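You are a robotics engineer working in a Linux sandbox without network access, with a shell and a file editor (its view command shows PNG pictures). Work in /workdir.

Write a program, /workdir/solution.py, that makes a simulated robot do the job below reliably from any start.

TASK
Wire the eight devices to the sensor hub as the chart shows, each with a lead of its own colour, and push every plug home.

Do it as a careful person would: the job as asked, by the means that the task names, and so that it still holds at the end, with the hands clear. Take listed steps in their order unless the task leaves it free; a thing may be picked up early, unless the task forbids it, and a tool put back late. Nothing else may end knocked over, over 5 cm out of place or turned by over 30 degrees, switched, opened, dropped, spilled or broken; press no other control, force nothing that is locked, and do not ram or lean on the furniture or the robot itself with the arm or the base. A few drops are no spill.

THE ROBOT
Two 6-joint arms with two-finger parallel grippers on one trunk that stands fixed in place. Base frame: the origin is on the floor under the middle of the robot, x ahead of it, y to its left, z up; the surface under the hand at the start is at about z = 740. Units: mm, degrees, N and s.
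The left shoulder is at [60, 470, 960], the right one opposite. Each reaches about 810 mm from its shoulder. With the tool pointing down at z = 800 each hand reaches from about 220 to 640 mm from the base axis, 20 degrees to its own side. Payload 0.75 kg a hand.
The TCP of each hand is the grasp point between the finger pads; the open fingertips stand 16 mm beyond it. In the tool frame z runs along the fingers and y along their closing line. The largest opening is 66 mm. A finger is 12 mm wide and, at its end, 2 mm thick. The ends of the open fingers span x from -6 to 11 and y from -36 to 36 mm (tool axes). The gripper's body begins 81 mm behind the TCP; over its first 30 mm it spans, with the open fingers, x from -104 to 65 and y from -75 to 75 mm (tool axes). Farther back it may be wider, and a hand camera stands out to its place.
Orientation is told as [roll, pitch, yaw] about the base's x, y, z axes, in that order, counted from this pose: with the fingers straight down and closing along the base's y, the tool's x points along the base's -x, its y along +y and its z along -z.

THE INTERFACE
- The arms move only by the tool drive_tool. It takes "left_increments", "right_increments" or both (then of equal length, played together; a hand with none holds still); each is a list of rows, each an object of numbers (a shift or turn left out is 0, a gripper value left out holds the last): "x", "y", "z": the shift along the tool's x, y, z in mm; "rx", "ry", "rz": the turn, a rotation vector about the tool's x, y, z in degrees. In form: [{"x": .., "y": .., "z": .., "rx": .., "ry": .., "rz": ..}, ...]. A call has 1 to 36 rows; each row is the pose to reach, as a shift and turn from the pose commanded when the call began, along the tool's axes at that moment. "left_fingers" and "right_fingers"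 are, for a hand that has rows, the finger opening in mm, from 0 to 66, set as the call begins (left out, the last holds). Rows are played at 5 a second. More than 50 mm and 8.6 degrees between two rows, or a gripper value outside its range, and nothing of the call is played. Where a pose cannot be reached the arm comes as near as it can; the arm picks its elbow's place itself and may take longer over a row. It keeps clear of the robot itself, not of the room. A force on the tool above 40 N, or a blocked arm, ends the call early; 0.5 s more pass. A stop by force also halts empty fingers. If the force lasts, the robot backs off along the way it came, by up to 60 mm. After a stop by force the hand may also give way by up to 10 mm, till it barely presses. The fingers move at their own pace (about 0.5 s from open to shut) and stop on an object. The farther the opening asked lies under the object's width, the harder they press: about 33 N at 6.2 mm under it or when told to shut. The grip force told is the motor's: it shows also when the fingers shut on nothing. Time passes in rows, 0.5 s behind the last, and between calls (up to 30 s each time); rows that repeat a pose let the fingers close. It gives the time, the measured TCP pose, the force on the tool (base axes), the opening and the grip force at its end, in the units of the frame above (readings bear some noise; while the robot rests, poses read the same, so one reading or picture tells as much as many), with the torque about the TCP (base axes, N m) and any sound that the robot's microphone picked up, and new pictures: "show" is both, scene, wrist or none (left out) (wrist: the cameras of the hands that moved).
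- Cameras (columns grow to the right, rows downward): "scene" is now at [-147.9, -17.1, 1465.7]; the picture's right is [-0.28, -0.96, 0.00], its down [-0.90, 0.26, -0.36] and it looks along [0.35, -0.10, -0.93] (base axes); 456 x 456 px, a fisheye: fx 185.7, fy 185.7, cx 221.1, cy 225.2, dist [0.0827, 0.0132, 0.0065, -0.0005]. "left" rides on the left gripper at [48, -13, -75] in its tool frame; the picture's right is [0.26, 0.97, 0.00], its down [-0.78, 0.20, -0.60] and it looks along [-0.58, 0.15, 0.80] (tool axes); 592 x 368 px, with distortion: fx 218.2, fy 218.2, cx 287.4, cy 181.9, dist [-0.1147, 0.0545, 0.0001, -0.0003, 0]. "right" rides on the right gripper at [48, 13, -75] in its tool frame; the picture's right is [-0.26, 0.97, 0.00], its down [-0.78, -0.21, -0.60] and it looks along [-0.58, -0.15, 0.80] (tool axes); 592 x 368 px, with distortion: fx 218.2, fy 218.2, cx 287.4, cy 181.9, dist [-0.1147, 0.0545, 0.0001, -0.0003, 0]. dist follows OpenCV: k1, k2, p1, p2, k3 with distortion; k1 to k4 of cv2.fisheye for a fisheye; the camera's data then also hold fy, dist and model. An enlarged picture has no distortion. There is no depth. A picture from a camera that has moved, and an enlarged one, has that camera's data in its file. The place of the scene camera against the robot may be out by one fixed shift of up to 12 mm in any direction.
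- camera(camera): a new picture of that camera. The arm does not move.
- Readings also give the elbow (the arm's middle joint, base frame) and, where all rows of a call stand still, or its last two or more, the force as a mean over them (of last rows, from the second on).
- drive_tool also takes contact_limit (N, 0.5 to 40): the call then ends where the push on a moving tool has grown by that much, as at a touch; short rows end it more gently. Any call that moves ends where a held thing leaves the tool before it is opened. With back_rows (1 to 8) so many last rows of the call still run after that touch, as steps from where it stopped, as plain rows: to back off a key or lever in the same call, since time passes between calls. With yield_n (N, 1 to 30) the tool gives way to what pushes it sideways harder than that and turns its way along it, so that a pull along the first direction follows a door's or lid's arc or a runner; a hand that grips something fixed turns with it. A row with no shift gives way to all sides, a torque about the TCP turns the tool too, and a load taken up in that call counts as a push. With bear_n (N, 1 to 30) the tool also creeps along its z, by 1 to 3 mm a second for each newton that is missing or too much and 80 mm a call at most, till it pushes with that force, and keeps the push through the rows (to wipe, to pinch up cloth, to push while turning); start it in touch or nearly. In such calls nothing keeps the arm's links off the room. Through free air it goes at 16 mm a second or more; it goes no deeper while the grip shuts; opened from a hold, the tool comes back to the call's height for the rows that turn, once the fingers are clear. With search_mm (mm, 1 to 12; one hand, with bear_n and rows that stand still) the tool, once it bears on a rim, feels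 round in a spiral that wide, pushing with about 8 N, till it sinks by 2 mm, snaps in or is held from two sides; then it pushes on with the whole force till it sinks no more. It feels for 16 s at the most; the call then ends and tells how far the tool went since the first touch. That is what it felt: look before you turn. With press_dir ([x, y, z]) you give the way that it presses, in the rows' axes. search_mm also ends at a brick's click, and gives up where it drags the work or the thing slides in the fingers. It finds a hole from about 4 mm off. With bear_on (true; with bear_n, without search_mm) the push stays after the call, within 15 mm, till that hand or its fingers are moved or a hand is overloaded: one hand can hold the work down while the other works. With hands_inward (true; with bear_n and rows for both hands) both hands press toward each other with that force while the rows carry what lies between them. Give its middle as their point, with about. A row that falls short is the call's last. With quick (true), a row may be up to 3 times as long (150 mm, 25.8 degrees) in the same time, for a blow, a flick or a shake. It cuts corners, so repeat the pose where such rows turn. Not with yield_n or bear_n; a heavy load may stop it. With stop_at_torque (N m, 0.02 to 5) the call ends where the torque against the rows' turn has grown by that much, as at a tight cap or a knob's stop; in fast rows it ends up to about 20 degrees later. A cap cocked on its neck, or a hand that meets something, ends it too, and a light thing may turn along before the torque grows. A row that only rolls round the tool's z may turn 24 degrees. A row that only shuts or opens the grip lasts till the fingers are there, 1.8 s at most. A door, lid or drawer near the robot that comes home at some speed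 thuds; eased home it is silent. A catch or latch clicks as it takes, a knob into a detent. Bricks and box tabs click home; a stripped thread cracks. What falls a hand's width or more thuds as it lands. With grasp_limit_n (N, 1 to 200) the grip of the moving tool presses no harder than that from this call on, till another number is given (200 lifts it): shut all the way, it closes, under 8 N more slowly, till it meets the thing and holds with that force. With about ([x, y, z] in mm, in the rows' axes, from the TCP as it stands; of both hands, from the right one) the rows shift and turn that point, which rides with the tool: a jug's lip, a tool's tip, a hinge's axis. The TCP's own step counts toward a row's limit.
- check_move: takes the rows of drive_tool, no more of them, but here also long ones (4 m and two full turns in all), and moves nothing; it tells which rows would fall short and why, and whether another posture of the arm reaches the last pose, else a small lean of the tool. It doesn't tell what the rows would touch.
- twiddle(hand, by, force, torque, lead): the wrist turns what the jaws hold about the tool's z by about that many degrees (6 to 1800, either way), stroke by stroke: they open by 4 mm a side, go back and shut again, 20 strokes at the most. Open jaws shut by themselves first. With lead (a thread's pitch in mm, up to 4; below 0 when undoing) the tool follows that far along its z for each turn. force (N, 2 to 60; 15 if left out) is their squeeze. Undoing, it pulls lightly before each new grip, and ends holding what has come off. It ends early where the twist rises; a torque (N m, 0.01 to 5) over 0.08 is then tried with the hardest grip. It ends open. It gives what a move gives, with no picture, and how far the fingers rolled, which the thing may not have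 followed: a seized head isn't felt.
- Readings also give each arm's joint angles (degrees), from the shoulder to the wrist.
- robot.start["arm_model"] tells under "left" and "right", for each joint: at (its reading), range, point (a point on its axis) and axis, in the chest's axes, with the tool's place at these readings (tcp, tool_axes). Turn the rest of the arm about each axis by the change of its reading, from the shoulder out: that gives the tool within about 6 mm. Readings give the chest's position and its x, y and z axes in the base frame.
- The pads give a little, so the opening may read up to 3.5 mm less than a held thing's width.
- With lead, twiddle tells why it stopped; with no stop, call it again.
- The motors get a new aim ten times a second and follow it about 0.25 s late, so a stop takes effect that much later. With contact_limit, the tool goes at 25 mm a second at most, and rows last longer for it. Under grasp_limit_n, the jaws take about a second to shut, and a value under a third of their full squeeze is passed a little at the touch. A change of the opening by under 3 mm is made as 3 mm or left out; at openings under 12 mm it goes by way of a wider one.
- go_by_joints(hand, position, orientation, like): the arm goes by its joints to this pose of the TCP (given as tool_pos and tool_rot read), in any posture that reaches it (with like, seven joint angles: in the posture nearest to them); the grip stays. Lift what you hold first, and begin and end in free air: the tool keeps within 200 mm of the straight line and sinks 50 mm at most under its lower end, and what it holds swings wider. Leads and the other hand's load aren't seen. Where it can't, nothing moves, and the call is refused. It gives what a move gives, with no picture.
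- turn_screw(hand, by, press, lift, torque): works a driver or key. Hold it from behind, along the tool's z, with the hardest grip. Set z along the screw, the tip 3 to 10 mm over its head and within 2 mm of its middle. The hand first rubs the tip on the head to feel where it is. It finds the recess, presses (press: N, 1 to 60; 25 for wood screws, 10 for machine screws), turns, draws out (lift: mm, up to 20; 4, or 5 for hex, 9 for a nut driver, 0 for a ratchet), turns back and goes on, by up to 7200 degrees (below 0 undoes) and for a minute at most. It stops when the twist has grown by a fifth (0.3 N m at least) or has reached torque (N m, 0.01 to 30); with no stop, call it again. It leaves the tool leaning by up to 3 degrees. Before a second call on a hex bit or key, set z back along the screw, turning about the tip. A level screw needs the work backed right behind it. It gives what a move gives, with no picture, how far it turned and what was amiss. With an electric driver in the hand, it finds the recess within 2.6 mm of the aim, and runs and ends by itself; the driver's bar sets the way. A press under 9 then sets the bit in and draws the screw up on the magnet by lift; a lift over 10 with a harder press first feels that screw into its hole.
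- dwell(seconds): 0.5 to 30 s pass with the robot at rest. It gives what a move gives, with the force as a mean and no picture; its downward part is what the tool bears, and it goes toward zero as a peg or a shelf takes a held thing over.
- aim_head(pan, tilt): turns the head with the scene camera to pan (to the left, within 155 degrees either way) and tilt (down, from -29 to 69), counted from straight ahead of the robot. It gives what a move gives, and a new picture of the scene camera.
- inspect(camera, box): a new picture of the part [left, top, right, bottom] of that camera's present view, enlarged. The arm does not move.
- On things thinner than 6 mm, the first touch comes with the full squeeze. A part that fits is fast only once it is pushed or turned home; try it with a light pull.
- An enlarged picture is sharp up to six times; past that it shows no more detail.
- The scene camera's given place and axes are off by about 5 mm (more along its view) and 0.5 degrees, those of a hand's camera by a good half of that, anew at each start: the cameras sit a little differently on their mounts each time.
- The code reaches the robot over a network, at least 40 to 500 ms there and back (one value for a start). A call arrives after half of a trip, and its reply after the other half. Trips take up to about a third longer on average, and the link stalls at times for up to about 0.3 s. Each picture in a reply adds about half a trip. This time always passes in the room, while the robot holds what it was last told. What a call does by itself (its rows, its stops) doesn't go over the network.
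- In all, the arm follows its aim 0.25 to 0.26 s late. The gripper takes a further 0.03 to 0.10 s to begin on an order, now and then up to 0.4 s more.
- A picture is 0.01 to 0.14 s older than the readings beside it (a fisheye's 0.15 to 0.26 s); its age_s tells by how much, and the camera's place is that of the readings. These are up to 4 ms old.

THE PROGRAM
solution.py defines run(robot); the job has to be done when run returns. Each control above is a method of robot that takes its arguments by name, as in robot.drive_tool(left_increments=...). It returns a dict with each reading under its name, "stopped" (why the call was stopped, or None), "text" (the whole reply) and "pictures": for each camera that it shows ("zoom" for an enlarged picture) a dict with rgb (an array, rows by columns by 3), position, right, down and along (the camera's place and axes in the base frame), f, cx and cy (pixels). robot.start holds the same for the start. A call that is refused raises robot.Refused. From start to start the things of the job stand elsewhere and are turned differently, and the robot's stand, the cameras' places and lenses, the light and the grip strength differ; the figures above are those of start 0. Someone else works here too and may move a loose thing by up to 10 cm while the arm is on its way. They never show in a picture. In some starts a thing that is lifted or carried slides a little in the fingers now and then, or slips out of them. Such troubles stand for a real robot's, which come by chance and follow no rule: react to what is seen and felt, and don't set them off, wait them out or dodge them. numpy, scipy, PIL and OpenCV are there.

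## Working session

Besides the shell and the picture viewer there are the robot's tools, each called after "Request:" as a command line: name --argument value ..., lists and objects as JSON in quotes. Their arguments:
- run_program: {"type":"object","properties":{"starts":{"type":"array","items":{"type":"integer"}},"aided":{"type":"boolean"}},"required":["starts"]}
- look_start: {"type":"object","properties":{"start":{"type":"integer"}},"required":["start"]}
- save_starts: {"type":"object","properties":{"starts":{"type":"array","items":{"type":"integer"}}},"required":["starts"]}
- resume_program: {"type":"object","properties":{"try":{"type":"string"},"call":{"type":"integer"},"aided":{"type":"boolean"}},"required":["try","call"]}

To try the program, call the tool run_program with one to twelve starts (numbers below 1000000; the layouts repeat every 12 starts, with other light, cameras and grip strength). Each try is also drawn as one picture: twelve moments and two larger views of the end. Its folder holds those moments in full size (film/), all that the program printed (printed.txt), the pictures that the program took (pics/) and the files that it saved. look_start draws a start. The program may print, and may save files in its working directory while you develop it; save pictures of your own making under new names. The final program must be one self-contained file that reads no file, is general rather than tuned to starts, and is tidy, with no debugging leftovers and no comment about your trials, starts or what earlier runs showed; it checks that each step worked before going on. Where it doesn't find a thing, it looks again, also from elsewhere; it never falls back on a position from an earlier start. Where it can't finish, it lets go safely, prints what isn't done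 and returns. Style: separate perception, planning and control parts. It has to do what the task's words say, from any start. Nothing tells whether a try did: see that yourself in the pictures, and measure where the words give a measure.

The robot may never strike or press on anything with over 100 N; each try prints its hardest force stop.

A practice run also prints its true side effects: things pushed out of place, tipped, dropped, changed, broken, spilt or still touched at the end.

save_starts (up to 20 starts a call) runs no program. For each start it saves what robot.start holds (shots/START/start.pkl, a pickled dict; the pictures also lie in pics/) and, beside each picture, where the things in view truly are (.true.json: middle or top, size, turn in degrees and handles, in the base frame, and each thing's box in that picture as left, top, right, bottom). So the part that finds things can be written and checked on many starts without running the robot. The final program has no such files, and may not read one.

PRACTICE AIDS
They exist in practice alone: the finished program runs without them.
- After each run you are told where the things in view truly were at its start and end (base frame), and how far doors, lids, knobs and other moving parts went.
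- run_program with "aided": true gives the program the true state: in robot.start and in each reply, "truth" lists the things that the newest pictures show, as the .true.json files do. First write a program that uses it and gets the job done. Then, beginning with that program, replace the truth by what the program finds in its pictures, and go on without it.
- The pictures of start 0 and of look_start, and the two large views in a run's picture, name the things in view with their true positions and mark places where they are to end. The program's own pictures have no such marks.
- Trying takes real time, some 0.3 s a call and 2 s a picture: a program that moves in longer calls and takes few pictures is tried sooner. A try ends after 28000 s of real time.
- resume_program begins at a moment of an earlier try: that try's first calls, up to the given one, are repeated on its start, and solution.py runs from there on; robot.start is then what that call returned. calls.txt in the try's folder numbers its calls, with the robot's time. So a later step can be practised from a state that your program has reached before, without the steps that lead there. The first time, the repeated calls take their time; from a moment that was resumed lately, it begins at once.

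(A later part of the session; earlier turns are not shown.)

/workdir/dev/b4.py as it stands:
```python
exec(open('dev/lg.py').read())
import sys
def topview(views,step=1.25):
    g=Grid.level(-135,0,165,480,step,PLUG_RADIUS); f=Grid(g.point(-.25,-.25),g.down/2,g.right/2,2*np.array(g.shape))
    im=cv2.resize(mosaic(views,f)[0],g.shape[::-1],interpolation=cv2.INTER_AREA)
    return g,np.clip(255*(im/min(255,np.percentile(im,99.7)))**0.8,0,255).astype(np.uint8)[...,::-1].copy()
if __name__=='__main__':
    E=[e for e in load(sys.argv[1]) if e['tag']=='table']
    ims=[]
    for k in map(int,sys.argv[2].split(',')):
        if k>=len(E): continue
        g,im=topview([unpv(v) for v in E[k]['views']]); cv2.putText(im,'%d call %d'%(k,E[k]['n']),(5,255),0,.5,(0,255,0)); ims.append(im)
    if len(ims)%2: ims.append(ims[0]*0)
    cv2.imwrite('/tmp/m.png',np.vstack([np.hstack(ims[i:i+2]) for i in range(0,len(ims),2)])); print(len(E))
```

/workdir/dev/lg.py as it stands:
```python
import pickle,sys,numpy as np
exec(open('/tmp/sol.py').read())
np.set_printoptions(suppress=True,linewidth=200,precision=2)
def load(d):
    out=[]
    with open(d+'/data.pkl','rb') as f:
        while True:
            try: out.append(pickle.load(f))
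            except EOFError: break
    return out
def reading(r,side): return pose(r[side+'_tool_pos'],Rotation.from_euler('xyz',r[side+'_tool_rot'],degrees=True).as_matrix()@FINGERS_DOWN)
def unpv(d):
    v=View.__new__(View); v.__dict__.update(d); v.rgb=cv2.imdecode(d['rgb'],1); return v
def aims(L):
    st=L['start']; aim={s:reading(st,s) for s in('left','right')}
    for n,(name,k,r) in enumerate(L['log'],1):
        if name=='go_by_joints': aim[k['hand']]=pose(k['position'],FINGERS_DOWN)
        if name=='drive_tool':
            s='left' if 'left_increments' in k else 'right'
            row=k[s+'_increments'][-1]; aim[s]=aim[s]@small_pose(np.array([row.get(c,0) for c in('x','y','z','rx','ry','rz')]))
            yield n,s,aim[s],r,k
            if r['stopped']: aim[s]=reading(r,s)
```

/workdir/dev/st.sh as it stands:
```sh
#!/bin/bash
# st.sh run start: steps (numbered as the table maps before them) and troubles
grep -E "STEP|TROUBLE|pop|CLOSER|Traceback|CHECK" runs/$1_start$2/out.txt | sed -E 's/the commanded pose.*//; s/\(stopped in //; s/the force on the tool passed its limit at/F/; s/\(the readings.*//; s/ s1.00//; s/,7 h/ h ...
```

```bash
cd /workdir && for s in 45 47; do echo == $s; bash dev/st.sh 024 $s | cut -c1-100; done
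```

```text
== 45
#0 48 drag 1 L(-135,402 h-10 s0.87) -> (-133,457 h0) spot -152 draw 0 l0 r0/0 hz 0.0 c1.5
#1 64 lay 1 L(-136,416 h-11 s0.86) -> (-120,452 h7) l10 r0/0 hz 0.0 c0.1
#2 82 lay 1 L(-135,390 h8 s0.83) -> (-110,412 h3) l10 r0/0 hz 0.0 c0.2
#3 99 lay 1 L(-116,432 h20 s0.65) -> (-100,368 h-2) l10 r0/0 hz 0.2 c0.4
#4 117 drag 1 L(-104,370 h0 s0.90) -> (-110,432 h6) spot -159 draw 0 l0 r0/0 hz 0.9 c3.4
#5 133 lay 1 L(-106,392 h-19 s0.81) -> (-90,452 h0) l10 r0/0 hz 0.0 c0.3
#6 152 lay 1 L(-118,347 h-21 s0.87) -> (-100,412 h-4) l10 r0/0 hz 0.0 c0.3
#7 170 drag 2 L(-126,256 h-52 s0.73) -> (-98,382 h4) spot -151 draw 0 l0 r0/0 hz 0.0 c1.5
#8 187 lay 2 L(-105,329 h-21 s0.81) -> (-90,368 h-5) l10 r0/0 hz 0.0 c0.3
#9 205 lay 2 L(-135,245 h-31 s0.84) -> (-100,324 h-7) l10 r0/0 hz 0.0 c0.1
#10 223 drag 3 L(-138,178 h19 s0.81) -> (-130,277 h-3) spot -159 draw 0 l0 r0/0 hz 0.0 c1.0
#11 240 lay 3 L(-134,227 h-21 s0.84) -> (-120,280 h7) l10 r0/0 hz 0.3 c0.4
#12 258 lay 3 L(-128,161 h-20 s0.91) -> (-110,240 h4) l10 r0/0 hz 0.0 c0.2
#13 277 drag 3 L(-116,281 h10 s0.89) -> (-113,285 h1) spot -175 draw 0 l0 r0/0 hz 0.0 c0.0
#14 294 drag 4 L(-56,102 h-32 s0.83) -> (-139,280 h30) spot -173 draw 0 l0 r0/0 hz 0.0 c1.5
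#15 311 drag 8 R(-66,-432 h-28 s0.81) -> (-117,-442 h-8) spot -175 draw 0 l0 r0/0 hz 0.0 c0.0
#16 329 lay 7 R(-140,-282 h10 s0.77) -> (-120,-352 h-10) l10 r0/0 hz 0.0 c0.1
#17 348 lay 7 R(-122,-248 h12 s0.81) -> (-110,-308 h-3) l10 r0/0 hz 0.0 c0.0
#18 367 drag 7 R(-74,-340 h-0 s0.79) -> (-111,-346 h-2) spot -175 draw 0 l0 r0/0 hz 0.0 c0.0
#19 383 drag 7 R(-80,-350 h-10 s0.80) -> (-119,-395 h-25) spot -173 draw 0 l0 r0/0 hz 0.0 c0.0
#20 400 drag 6 R(-70,-205 h2 s0.80) -> (-109,-200 h4) spot -175 draw 0 l0 r0/0 hz 0.0 c0.0
#21 416 drag 5 R(-99,-46 h23 s0.76) -> (-117,-111 h1) spot -175 draw 0 l0 r0/0 hz 0.0 c1.5
#22 433 seat 4 L(-122,158 h-11 s0.85) -> 126.0 l25 r0/-8 hz 0.0 c0.1
#23 461 seat 4 L(-45,216 h7 s0.81) -> 195.0 l28 r0/0 hz 0.0 c0.2
#24 486 seat 6 R(-100,-186 h10 s0.81) -> -265.0 l25 r0/0 hz 0.0 c0.0
#25 513 seat 6 R(-86,-151 h31 s0.87) -> -126.0 l22 r0/0 hz 0.0 c0.1
#26 541 seat 5 R(-116,-79 h22 s0.77) -> -195.0 l25 r0/0 hz 0.0 c0.0
#27 569 seat 5 R(-126,-46 h49 s0.78) -> 54.0 l25 r0/35 hz 0.0 c2.8
#28 608 seat 3 L(-96,238 h30 s0.91) -> -18.0 l28 r-8/-35 hz 0.0 c5.5
#29 638 seat 3 L(-124,272 h61 s0.85) -> 265.0 l25 r0/0 hz 0.0 c0.0
#30 664 seat 7 R(-96,-324 h-9 s0.81) -> -54.0 l25 r0/8 hz 0.0 c0.3
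#31 692 seat 7 R(-36,-200 h-21 s0.58) -> -335.0 spot 0 draw 34 l36 r-8/0 hz 4.0 c12.0
     694 TROUBLE a plug is not where it was seen
#32 701 seat 7 R(-36,-200 h-21 s0.50) -> -335.0 spot 0 draw 34 l36 r-8/0 hz 6.0 c14.0
     706 TROUBLE the fingers landed on something
#33 713 lay 7 R(-26,-202 h-29 s0.58) -> (-110,-336 h-50) spot -22 draw 58 l34 r0/0 hz 2.0 c7.0
     727 TROUBLE the right arm was stopped row 11 (right hand): the held thing left the tool; 
#34 735 seat 7 R(-108,-295 h-80 s0.70) -> -335.0 l22 r8/0 hz 1.2 c3.1
     737 TROUBLE a plug is not where it was seen
#35 744 seat 2 L(-100,323 h-1 s0.81) -> 18.0 l28 r0/-29 hz 0.0 c2.2
#36 773 push 5 left [54] -> 54.0 l25 r0/-23 hz 0.0 c0.9
#37 788 seat 2 L(-66,342 h61 s0.86) -> 335.0 l28 r0/0 hz 0.0 c0.2
     801 TROUBLE a plug has shifted in the fingers
#38 810 seat 2 L(-64,342 h61 s0.85) -> 335.0 l32 r0/0 hz 2.0 c3.0
#39 838 seat 8 R(-110,-404 h-8 s0.83) -> -90.0 l16 r0/8 hz 0.0 c1.3
#40 863 seat 8 R(-70,-326 h-48 s0.81) -> -405.0 l25 r0/0 hz 0.0 c0.1
#41 893 seat 1 L(-146,374 h91 s0.87) -> 90.0 l25 r0/-16 hz 0.0 c0.4
#42 921 seat 1 L(-152,250 h-80 s0.57) -> 405.0 l25 r0/0 hz 0.0 c0.0
     923 TROUBLE a plug is not where it was seen
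#43 930 seat 1 L(-152,250 h-80 s0.50) -> 405.0 spot 0 draw 10 l25 r0/0 hz 2.0 c2.3
     932 TROUBLE a plug is not where it was seen
#44 939 seat 1 L(-147,224 h-79 s0.57) -> 405.0 spot 0 draw 22 l25 r0/0 hz 0.0 c0.6
     941 TROUBLE a plug is not where it was seen
#45 948 seat 1 L(-147,224 h-79 s0.49) -> 405.0 spot 0 draw 22 l25 r0/0 hz 2.0 c2.6
     950 TROUBLE a plug is not where it was seen
#46 957 lay 7 R(-93,-282 h-71 s0.63) -> (-160,-336 h-50) spot 11 draw 0 l0 r0/0 hz 0.0 c2.4
#47 976 seat 7 R(-152,-348 h-90 s0.76) -> -335.0 l25 r0/0 hz 1.5 c1.5
     978 TROUBLE a plug is not where it was seen
#48 985 lay 7 R(-152,-348 h-90 s0.69) -> (-70,-320 h-50) spot -9 draw 0 l10 r0/0 hz 0.0 c3.3
#49 1004 seat 7 R(-68,-324 h-70 s0.74) -> -335.0 l25 r8/0 hz 0.0 c1.8
     1016 TROUBLE a plug has shifted in the fingers
#50 1025 seat 7 R(-64,-322 h-70 s0.74) -> -335.0 l25 r8/0 hz 0.0 c1.8
     1027 TROUBLE a plug is not where it was seen
#51 1034 seat 7 R(-64,-322 h-70 s0.66) -> -335.0 l25 r8/0 hz 2.0 c3.8
     1036 TROUBLE a plug is not where it was seen
#52 1043 seat 1 L(-159,346 h91 s0.83) -> 405.0 l25 r0/0 hz 0.0 c0.0
#53 1070 lay 7 R(-64,-322 h-70 s0.59) -> (-60,-340 h-50) spot 11 draw 0 l18 r8/0 hz 0.0 c4.6
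#54 1089 seat 7 R(-58,-337 h-70 s0.74) -> -335.0 l25 r8/0 hz 0.0 c1.8
     1091 TROUBLE a plug is not where it was seen
#55 1098 seat 7 R(-58,-337 h-70 s0.66) -> -335.0 l25 r8/0 hz 2.0 c3.8
     1100 TROUBLE a plug is not where it was seen
#56 1107 lay 7 R(-58,-337 h-70 s0.58) -> (-150,-344 h-50) spot 11 draw 0 l18 r8/0 hz 0.0 c6.2
#57 1126 lay 7 R(-111,-350 h-79 s0.61) -> (-60,-336 h-50) spot -70 draw 90 l0 r8/0 hz 6.2 c14.6
     1135 TROUBLE the fingers missed a plug
#58 1142 seat 7 R(-110,-348 h-80 s0.58) -> -335.0 spot 0 draw 34 l25 r0/0 hz 12.0 c12.9
     1155 TROUBLE a plug has shifted in the fingers
#59 1164 push 5 right [-195] -> -195.0 l25 r0/0 hz 0.0 c0.0
== 47
#0 48 lay 2 L(-72,284 h-21 s0.82) -> (-60,368 h-5) spot -9 draw 0 l18 r0/0 hz 0.0 c3.3
#1 66 lay 1 L(-60,402 h-0 s0.85) -> (-90,480 h24) spot -9 draw 0 l18 r0/0 hz 0.0 c4.4
#2 84 drag 1 L(-92,494 h21 s0.80) -> (-121,475 h-10) spot -167 draw 0 l0 r0/0 hz 0.0 c0.6
#3 101 drag 3 L(-68,164 h-20 s0.89) -> (-100,227 h1) spot -175 draw 0 l0 r0/0 hz 0.0 c0.0
#4 118 drag 3 L(-106,173 h-21 s0.89) -> (-117,243 h-18) spot -173 draw 0 l0 r0/0 hz 0.0 c0.0
#5 135 lay 3 L(-129,168 h-40 s0.76) -> (-90,272 h-2) l10 r0/0 hz 0.3 c1.4
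#6 153 lay 3 L(-126,140 h-30 s0.88) -> (-100,236 h-2) l10 r0/0 hz 0.0 c0.3
#7 172 lay 3 L(-86,252 h-1 s0.85) -> (-80,272 h-0) l18 r0/0 hz 0.0 c1.4
#8 189 drag 8 R(-44,-400 h10 s0.84) -> (-104,-430 h0) spot -176 draw 0 l0 r0/0 hz 0.0 c0.0
#9 206 lay 8 R(-98,-392 h9 s0.76) -> (-90,-436 h-4) l10 r0/0 hz 1.5 c1.8
#10 224 drag 7 R(-64,-290 h22 s0.80) -> (-105,-388 h-14) spot -159 draw 0 l0 r0/0 hz 0.0 c1.0
#11 242 lay 6 R(-94,-158 h-20 s0.89) -> (-80,-52 h11) l10 r0/0 hz 0.0 c3.7
#12 261 drag 6 R(-75,-48 h9 s0.85) -> (-127,-132 h-19) spot -175 draw 0 l0 r0/0 hz 0.0 c1.5
#13 278 seat 4 L(-111,56 h-11 s0.83) -> 195.0 l25 r0/0 hz 0.0 c0.0
#14 306 seat 4 L(-120,12 h-50 s0.79) -> 126.0 l25 r0/-8 hz 0.0 c0.1
#15 333 seat 6 R(-114,-80 h11 s0.84) -> -265.0 l25 r0/0 hz 0.0 c0.0
#16 361 seat 6 R(-105,-92 h40 s0.85) -> -126.0 l25 r0/0 hz 0.0 c0.0
#17 388 seat 5 R(-174,-48 h11 s0.83) -> 54.0 l25 r0/35 hz 0.0 c2.7
#18 416 lay 5 R(-120,-133 h-61 s0.68) -> (-90,-196 h-50) spot -22 draw 46 l10 r0/0 hz 0.0 c3.0
#19 437 seat 5 R(-94,-193 h-61 s0.76) -> -195.0 l25 r0/0 hz 0.0 c0.0
     450 TROUBLE a plug has shifted in the fingers
#20 459 seat 5 R(-100,-184 h-70 s0.75) -> -195.0 l25 r0/0 hz 2.0 c2.0
     472 TROUBLE a plug has shifted in the fingers
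#21 481 seat 5 R(-93,-181 h-70 s0.70) -> -195.0 l25 r0/0 hz 0.0 c0.0
     494 TROUBLE a plug has shifted in the fingers
#22 503 seat 5 R(-87,-178 h-60 s0.71) -> -195.0 l25 r0/0 hz 0.3 c0.3
     516 TROUBLE a plug has shifted in the fingers
#23 525 seat 3 L(-76,226 h-1 s0.80) -> -18.0 l28 r0/-35 hz 0.0 c3.8
#24 550 seat 3 L(-72,257 h42 s0.82) -> 265.0 l25 r0/0 hz 0.0 c0.0
#25 577 seat 7 R(-92,-320 h-1 s0.78) -> -54.0 l19 r0/16 hz 0.0 c0.9
#26 606 seat 7 R(-63,-325 h-52 s0.76) -> -335.0 l25 r0/0 hz 0.0 c0.0
#27 634 seat 2 L(-117,312 h-31 s0.83) -> 18.0 l16 r0/-35 hz 0.0 c4.2
#28 662 seat 2 L(-51,341 h60 s0.78) -> 335.0 l25 r-8/0 hz 0.0 c1.8
#29 689 drag 1 L(-162,392 h80 s0.86) -> (-126,334 h-21) spot -175 draw 0 l0 r0/0 hz 0.1 c0.1
#30 706 seat 8 R(-88,-382 h0 s0.85) -> -90.0 l16 r0/8 hz 0.0 c1.1
#31 734 seat 8 R(-68,-384 h-51 s0.80) -> -405.0 l25 r0/0 hz 0.0 c0.2
#32 764 lay 1 L(-90,286 h-0 s0.86) -> (-120,404 h36) spot -44 draw 74 l18 r0/0 hz 0.0 c4.3
#33 785 seat 1 L(-126,404 h49 s0.84) -> 90.0 l25 r0/-16 hz 0.0 c0.4
#34 811 seat 1 L(-136,380 h80 s0.84) -> 405.0 l25 r0/0 hz 0.0 c0.0
#35 839 lay 5 R(-94,-192 h-71 s0.55) -> (-230,-128 h-50) spot 11 draw 0 l0 r0/0 hz 1.3 c22.9
     850    ! ['heard: pop'] stopped in row 8 (right hand): F 40 N 
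     850 TROUBLE the right arm was stopped row 8 (right hand): F 40 N 
#36 860 lay 8 R(-34,-97 h59 s0.68) -> (-90,-420 h-50) spot -138 draw 86 l10 r0/0 hz 3.0 c12.4
     869 TROUBLE the fingers missed a plug
#37 876 lay 8 R(-42,-96 h49 s0.73) -> (-90,-420 h-50) spot -138 draw 142 l0 r0/0 hz 2.0 c13.4
     883 TROUBLE the fingers missed a plug
#38 890 seat 8 R(-42,-97 h39 s0.70) -> -90.0 l22 r-8/0 hz 10.3 c12.1
     892 TROUBLE a plug is not where it was seen
#39 899 lay 8 R(-42,-97 h39 s0.62) -> (-100,-412 h-50) spot -111 draw 142 l18 r8/0 hz 2.0 c14.4
     907 TROUBLE the fingers missed a plug
#40 914 seat 5 R(-56,-73 h29 s0.49) -> -195.0 spot 0 draw 26 l25 r0/0 hz 0.0 c0.7
     916 TROUBLE a plug is not where it was seen
#41 923 lay 5 R(-84,-160 h-61 s0.48) -> (-60,-204 h-48) l10 r8/0 hz 4.0 c7.7
     925 TROUBLE a plug is not where it was seen
#42 932 seat 5 R(-81,-86 h39 s0.54) -> -195.0 spot 0 draw 18 l22 r-8/0 hz 0.0 c2.3
     934 TROUBLE a plug is not where it was seen
#43 941 lay 8 R(-44,-97 h40 s0.63) -> (-100,-412 h-50) spot 11 draw 0 l10 r-8/0 hz 6.8 c13.1
#44 960 seat 8 R(-76,-439 h-70 s0.71) -> -90.0 l22 r8/0 hz 0.1 c1.9
     972 TROUBLE a plug has shifted in the fingers
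#45 981 seat 8 R(-84,-442 h-80 s0.75) -> -90.0 l19 r0/8 hz 0.0 c0.5
     993 TROUBLE a plug has shifted in the fingers
#46 1002 seat 8 R(-87,-442 h-90 s0.78) -> -90.0 l19 r0/8 hz 2.0 c2.5
     1014 TROUBLE a plug has shifted in the fingers
#47 1023 lay 8 R(-87,-442 h-99 s0.78) -> (-100,-428 h-50) spot 11 draw 0 l0 r0/0 hz 0.0 c5.6
#48 1042 lay 8 R(-93,-434 h-81 s0.70) -> (-110,-436 h-46) spot -9 draw 0 l0 r0/0 hz 0.0 c5.6
#49 1060 seat 8 R(-111,-438 h-90 s0.83) -> -90.0 l25 r0/0 hz 0.0 c0.0
     1072 TROUBLE a plug has shifted in the fingers
#50 1081 seat 5 R(-75,-181 h-60 s0.60) -> -195.0 l25 r0/0 hz 0.1 c0.1
     1083 TROUBLE a plug is not where it was seen
#51 1090 seat 5 R(-75,-181 h-60 s0.52) -> -195.0 l25 r0/0 hz 2.1 c2.1
     1092 TROUBLE a plug is not where it was seen
#52 1099 lay 5 L(-93,89 h-60 s0.53) -> (-140,-36 h-50) spot 11 draw 10 l18 r8/0 hz 3.9 c28.5
     1108 TROUBLE the fingers missed a plug
#53 1115 lay 5 L(-94,89 h-60 s0.53) -> (-140,-36 h-50) spot 11 draw 10 l18 r8/0 hz 2.1 c26.6
     1125 TROUBLE the fingers missed a plug
#54 1132 seat 8 R(-106,-434 h-100 s0.82) -> -90.0 l22 r0/0 hz 0.0 c0.1
     1144 TROUBLE a plug has shifted in the fingers
#55 1153 seat 8 R(-102,-432 h-108 s0.79) -> -90.0 l19 r0/8 hz 0.1 c0.6
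     1155 TROUBLE a plug is not where it was seen
#56 1162 seat 8 R(-102,-432 h-108 s0.70) -> -90.0 l19 r0/8 hz 2.1 c2.6
     1164 TROUBLE a plug is not where it was seen
#57 1171 seat 8 R(-102,-432 h-108 s0.62) -> -90.0 l19 r0/8 hz 4.1 c4.6
     1173 TROUBLE a plug is not where it was seen
#58 1180 push 8 right [-405] -> -405.0 l25 r0/0 hz 0.0 c0.2
#59 1195 push 7 right [-54] -> -54.0 l25 r0/8 hz 0.0 c0.1
```

```bash
cd /workdir && python dev/b4.py runs/024_start45 0,14,15,20,22,30,31,34,41,42 && cp /tmp/m.png /tmp/m53.png;  python dev/b4.py runs/024_start47 0,2,3,11,13,17,18,19,22,35
```

```text
61
61
```

View /tmp/m53.png

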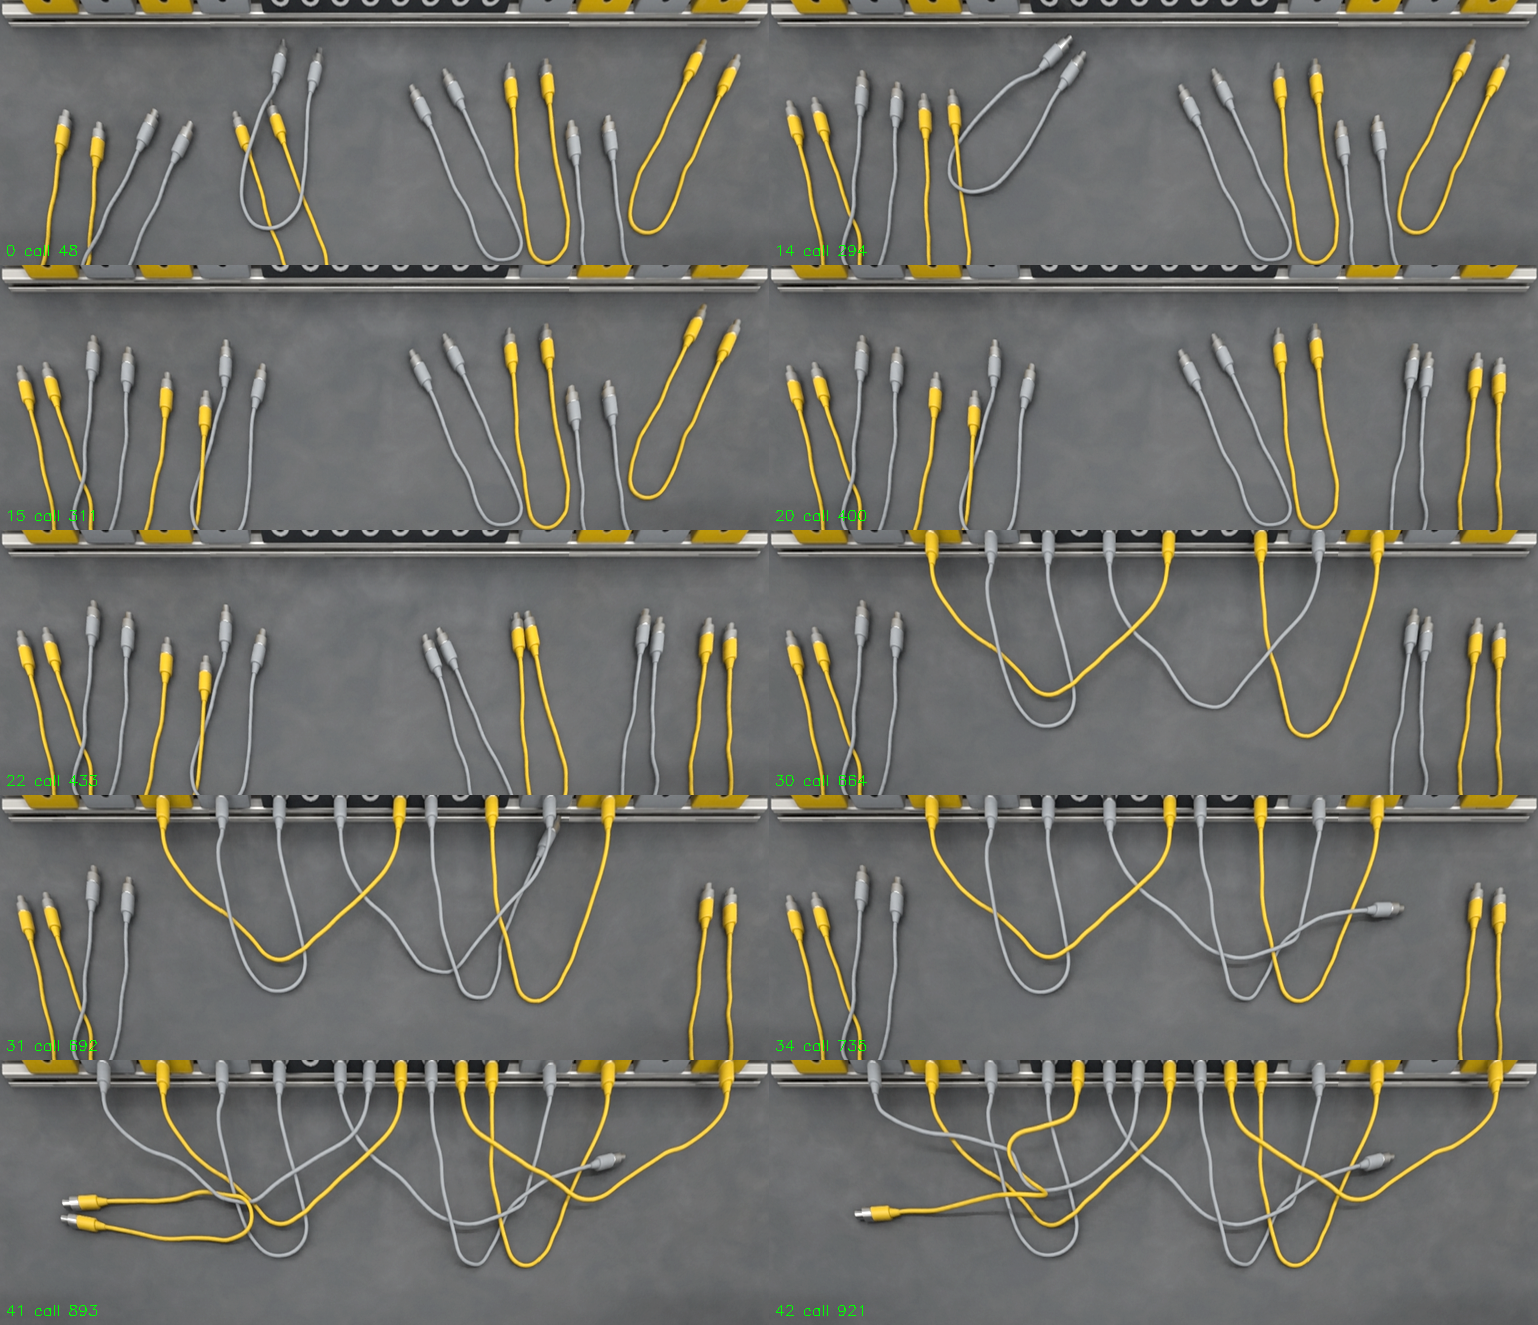

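View /tmp/m.png

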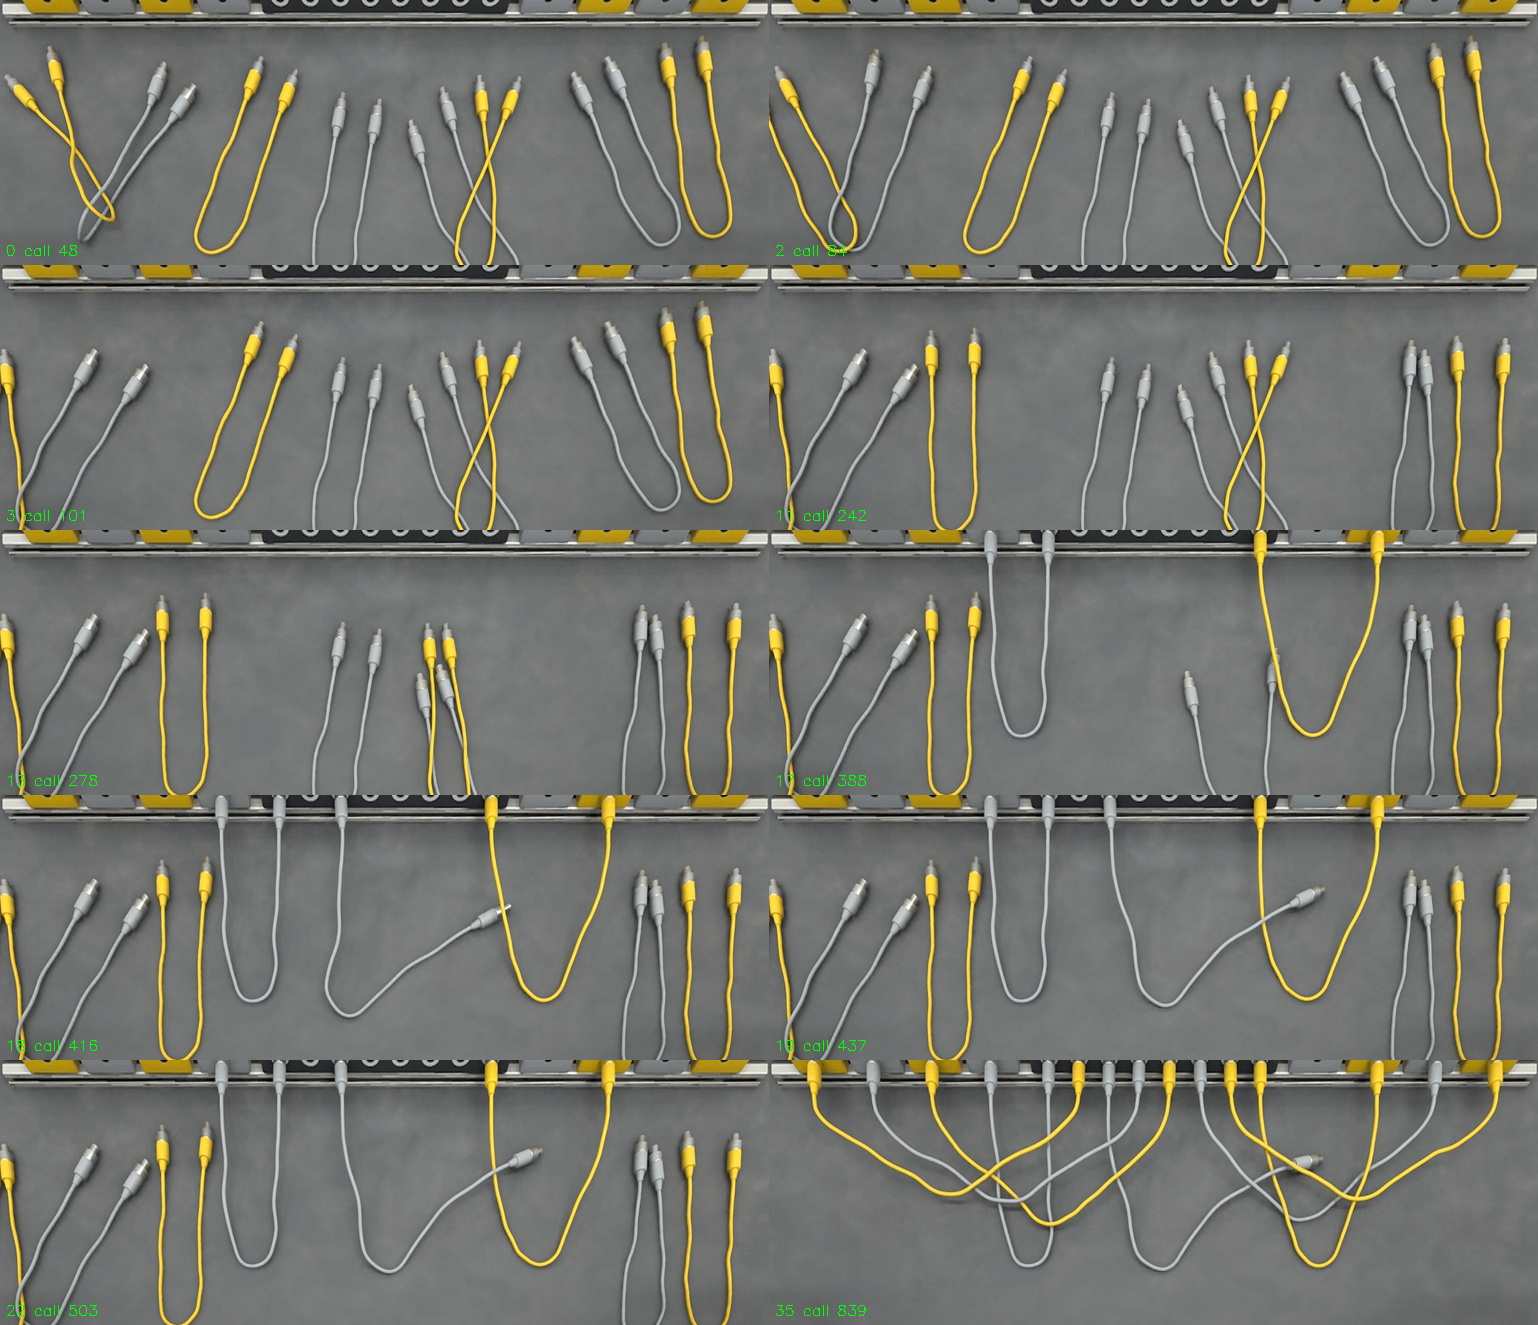

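```bash
cd /workdir && python - <<'E'
exec(open('dev/lg.py').read())
for s,ks in ((43,(38,40,48)),(45,(34,47,49,54)),(47,(19,22,44,49)),(53,(33,))):
    E=[e for e in load(f'runs/024_start{s}') if e['tag']=='table']
    for k in ks:
        seen=set()
        for t in E[k]['truth']:
            for a in t:
                if 'plug' in a['name'] and 750<a['centre'][2] and not (abs(a['centre'][0]-528)<2 and abs(a['centre'][2]-782)<2) and str(a) not in seen:
                    seen.add(str(a)); print(s,k,a)
E
```

```text
43 38 {'name': 'yellow plug', 'centre': [471.0, 349.0, 753.0], 'size': [15.0, 15.0, 55.0], 'yaw': 1.0, 'tilt': 71, 'foot_top_z': [734.0, 772.0]}
43 40 {'name': 'yellow plug', 'centre': [441.0, 373.0, 752.0], 'size': [15.0, 15.0, 55.0], 'yaw': 18.0, 'tilt': 73, 'foot_top_z': [734.0, 770.0]}
43 48 {'name': 'yellow plug', 'centre': [421.0, 376.0, 751.0], 'size': [15.0, 15.0, 55.0], 'yaw': 26.0, 'tilt': 77, 'foot_top_z': [735.0, 768.0]}
45 34 {'name': 'grey plug', 'centre': [525.0, -226.0, 782.0], 'size': [15.0, 15.0, 55.0], 'yaw': -89.0, 'tilt': 90, 'foot_top_z': [774.0, 790.0]}
45 34 {'name': 'grey plug', 'centre': [525.0, 23.0, 782.0], 'size': [15.0, 15.0, 55.0], 'yaw': -89.0, 'tilt': 91, 'foot_top_z': [771.0, 792.0]}
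45 47 {'name': 'grey plug', 'centre': [525.0, -226.0, 782.0], 'size': [15.0, 15.0, 55.0], 'yaw': -89.0, 'tilt': 91, 'foot_top_z': [773.0, 790.0]}
45 49 {'name': 'grey plug', 'centre': [525.0, -226.0, 782.0], 'size': [15.0, 15.0, 55.0], 'yaw': -89.0, 'tilt': 91, 'foot_top_z': [773.0, 790.0]}
45 54 {'name': 'grey plug', 'centre': [525.0, -226.0, 782.0], 'size': [15.0, 15.0, 55.0], 'yaw': -89.0, 'tilt': 91, 'foot_top_z': [773.0, 790.0]}
47 19 {'name': 'grey plug', 'centre': [444.0, -220.0, 751.0], 'size': [15.0, 15.0, 55.0], 'yaw': -153.0, 'tilt': 77, 'foot_top_z': [735.0, 767.0]}
47 22 {'name': 'grey plug', 'centre': [449.0, -204.0, 752.0], 'size': [15.0, 15.0, 55.0], 'yaw': -154.0, 'tilt': 73, 'foot_top_z': [734.0, 769.0]}
47 44 {'name': 'grey plug', 'centre': [459.0, -201.0, 755.0], 'size': [15.0, 15.0, 55.0], 'yaw': -143.0, 'tilt': 66, 'foot_top_z': [736.0, 774.0]}
47 49 {'name': 'grey plug', 'centre': [458.0, -202.0, 755.0], 'size': [15.0, 15.0, 55.0], 'yaw': -143.0, 'tilt': 67, 'foot_top_z': [736.0, 773.0]}
53 33 {'name': 'grey plug', 'centre': [435.0, -284.0, 757.0], 'size': [15.0, 15.0, 55.0], 'yaw': 28.0, 'tilt': 61, 'foot_top_z': [734.0, 779.0]}
```

```bash
cd /workdir && cat dev/d1.py; python - <<'E'
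exec(open('dev/lg.py').read())
F=[e for e in load('runs/024_start43') if e['tag']=='fit' and e['n']==840+1]
print(len(F)); print(F[0]['truth']); print(F[0]['view']['focal'],unpv(F[0]['view']).rgb.shape)
E
```

```text
exec(open('dev/lg.py').read())
# d1.py dir n[:k],...: close views with result (red) and guess (green), larger
E=load(sys.argv[1]); ims=[]
for a in sys.argv[2].split(','):
    n,*k=map(int,a.split(':')); k=k[0] if k else -1
    e=[e for e in E if e['tag']=='fit' and e['n']==n][k]; v=unpv(e['view']); im=np.clip(255*(v.rgb[...,::-1]/255.)**.7,0,255).astype(np.uint8).copy()
    for p in PlugContour.project(Plug(*e['result'][:2]),v)[0][::2]: cv2.circle(im,(int(p[0]),int(p[1])),1,(0,0,255),-1)
    f=500/max(im.shape); im=cv2.resize(im,None,fx=f,fy=f,interpolation=cv2.INTER_AREA); o=np.zeros((500,500,3),np.uint8); o[:im.shape[0],:im.shape[1]]=im
    cv2.putText(o,'%s s%.2f z%.0f'%(a,e['result'][2],e['result'][0][2]),(3,15),0,.5,(0,255,0)); ims.append(o)
while len(ims)%3: ims.append(ims[0]*0)
cv2.imwrite('/tmp/m.png',np.vstack([np.hstack(ims[i:i+3]) for i in range(0,len(ims),3)]))
3
[{'name': 'yellow lead', 'centre': [424.0, 172.0, 766.0], 'corners': [[503.0, 60.0, 783.0], [467.0, 325.0, 761.0], [467.0, 325.0, 761.0], [404.0, 104.0, 775.0]], 'top_z': 784.0}, {'name': 'yellow plug', 'centre': [471.0, 349.0, 753.0], 'size': [15.0, 15.0, 55.0], 'yaw': 1.0, 'tilt': 71, 'foot_top_z': [734.0, 772.0]}, {'name': 'yellow plug', 'centre': [528.0, 60.0, 783.0], 'size': [15.0, 15.0, 55.0], 'yaw': -90.0, 'tilt': 89, 'foot_top_z': [772.0, 793.0]}, {'name': 'grey lead', 'centre': [437.0, 147.0, 769.0], 'corners': [[503.0, -11.0, 782.0], [503.0, 304.0, 781.0], [466.0, 289.0, 772.0], [460.0, 7.0, 777.0]], 'top_z': 783.0}, {'name': 'grey plug', 'centre': [528.0, 304.0, 782.0], 'size':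 [15.0, 15.0, 55.0], 'yaw': -89.0, 'tilt': 91, 'foot_top_z': [772.0, 791.0]}, {'name': 'grey plug', 'centre': [528.0, -11.0, 782.0], 'size': [15.0, 15.0, 55.0], 'yaw': -91.0, 'tilt': 90, 'foot_top_z': [772.0, 793.0]}, {'name': 'yellow lead', 'centre': [428.0, 97.0, 759.0], 'corners': [[502.0, -46.0, 783.0], [502.0, 235.0, 779.0], [440.0, 206.0, 759.0], [466.0, -31.0, 775.0]], 'top_z': 783.0}, {'name': 'yellow plug', 'centre': [528.0, 235.0, 781.0], 'size': [15.0, 15.0, 55.0], 'yaw': -90.0, 'tilt': 93, 'foot_top_z': [771.0, 790.0]}, {'name': 'yellow plug', 'centre': [528.0, -47.0, 782.0], 'size': [15.0, 15.0, 55.0], 'yaw': -92.0, 'tilt': 89, 'foot_top_z': [771.0, 793.0]}, {'name': 'grey lead', 'centre': [441.0, 83.0, 768.0], 'corners': [[503.0, 164.0, 781.0], [503.0, 164.0, 781.0], [395.0, 50.0, 749.0], [424.0, 8.0, 754.0]], 'top_z': 783.0}, {'name': 'grey plug', 'centre': [528.0, 165.0, 782.0], 'size': [15.0, 15.0, 55.0], 'yaw': -89.0, 'tilt': 90, 'foot_top_z': [773.0, 791.0]}, {'name': 'grey plug', 'centre': [528.0, 96.0, 782.0], 'size': [15.0, 15.0, 55.0], 'yaw': -91.0, 'tilt': 90, 'foot_top_z': [774.0, 790.0]}, {'name': 'grey lead', 'centre': [422.0, -99.0, 761.0], 'corners': [[502.0, -225.0, 782.0], [502.0, 24.0, 781.0], [366.0, -71.0, 747.0], [363.0, -124.0, 743.0]], 'top_z': 783.0}, {'name': 'grey plug', 'centre': [528.0, 24.0, 781.0], 'size': [15.0, 15.0, 55.0], 'yaw': -90.0, 'tilt': 91, 'foot_top_z': [771.0, 792.0]}, {'name': 'grey plug', 'centre': [528.0, -225.0, 782.0], 'size': [15.0, 15.0, 55.0], 'yaw': -91.0, 'tilt': 90, 'foot_top_z': [772.0, 792.0]}, {'name': 'yellow lead', 'centre': [407.0, -230.0, 761.0], 'corners': [[503.0, -295.0, 782.0], [503.0, -156.0, 782.0], [326.0, -212.0, 743.0], [334.0, -254.0, 745.0]], 'top_z': 782.0}]
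[512.9 512.9] (373, 592, 3)
```

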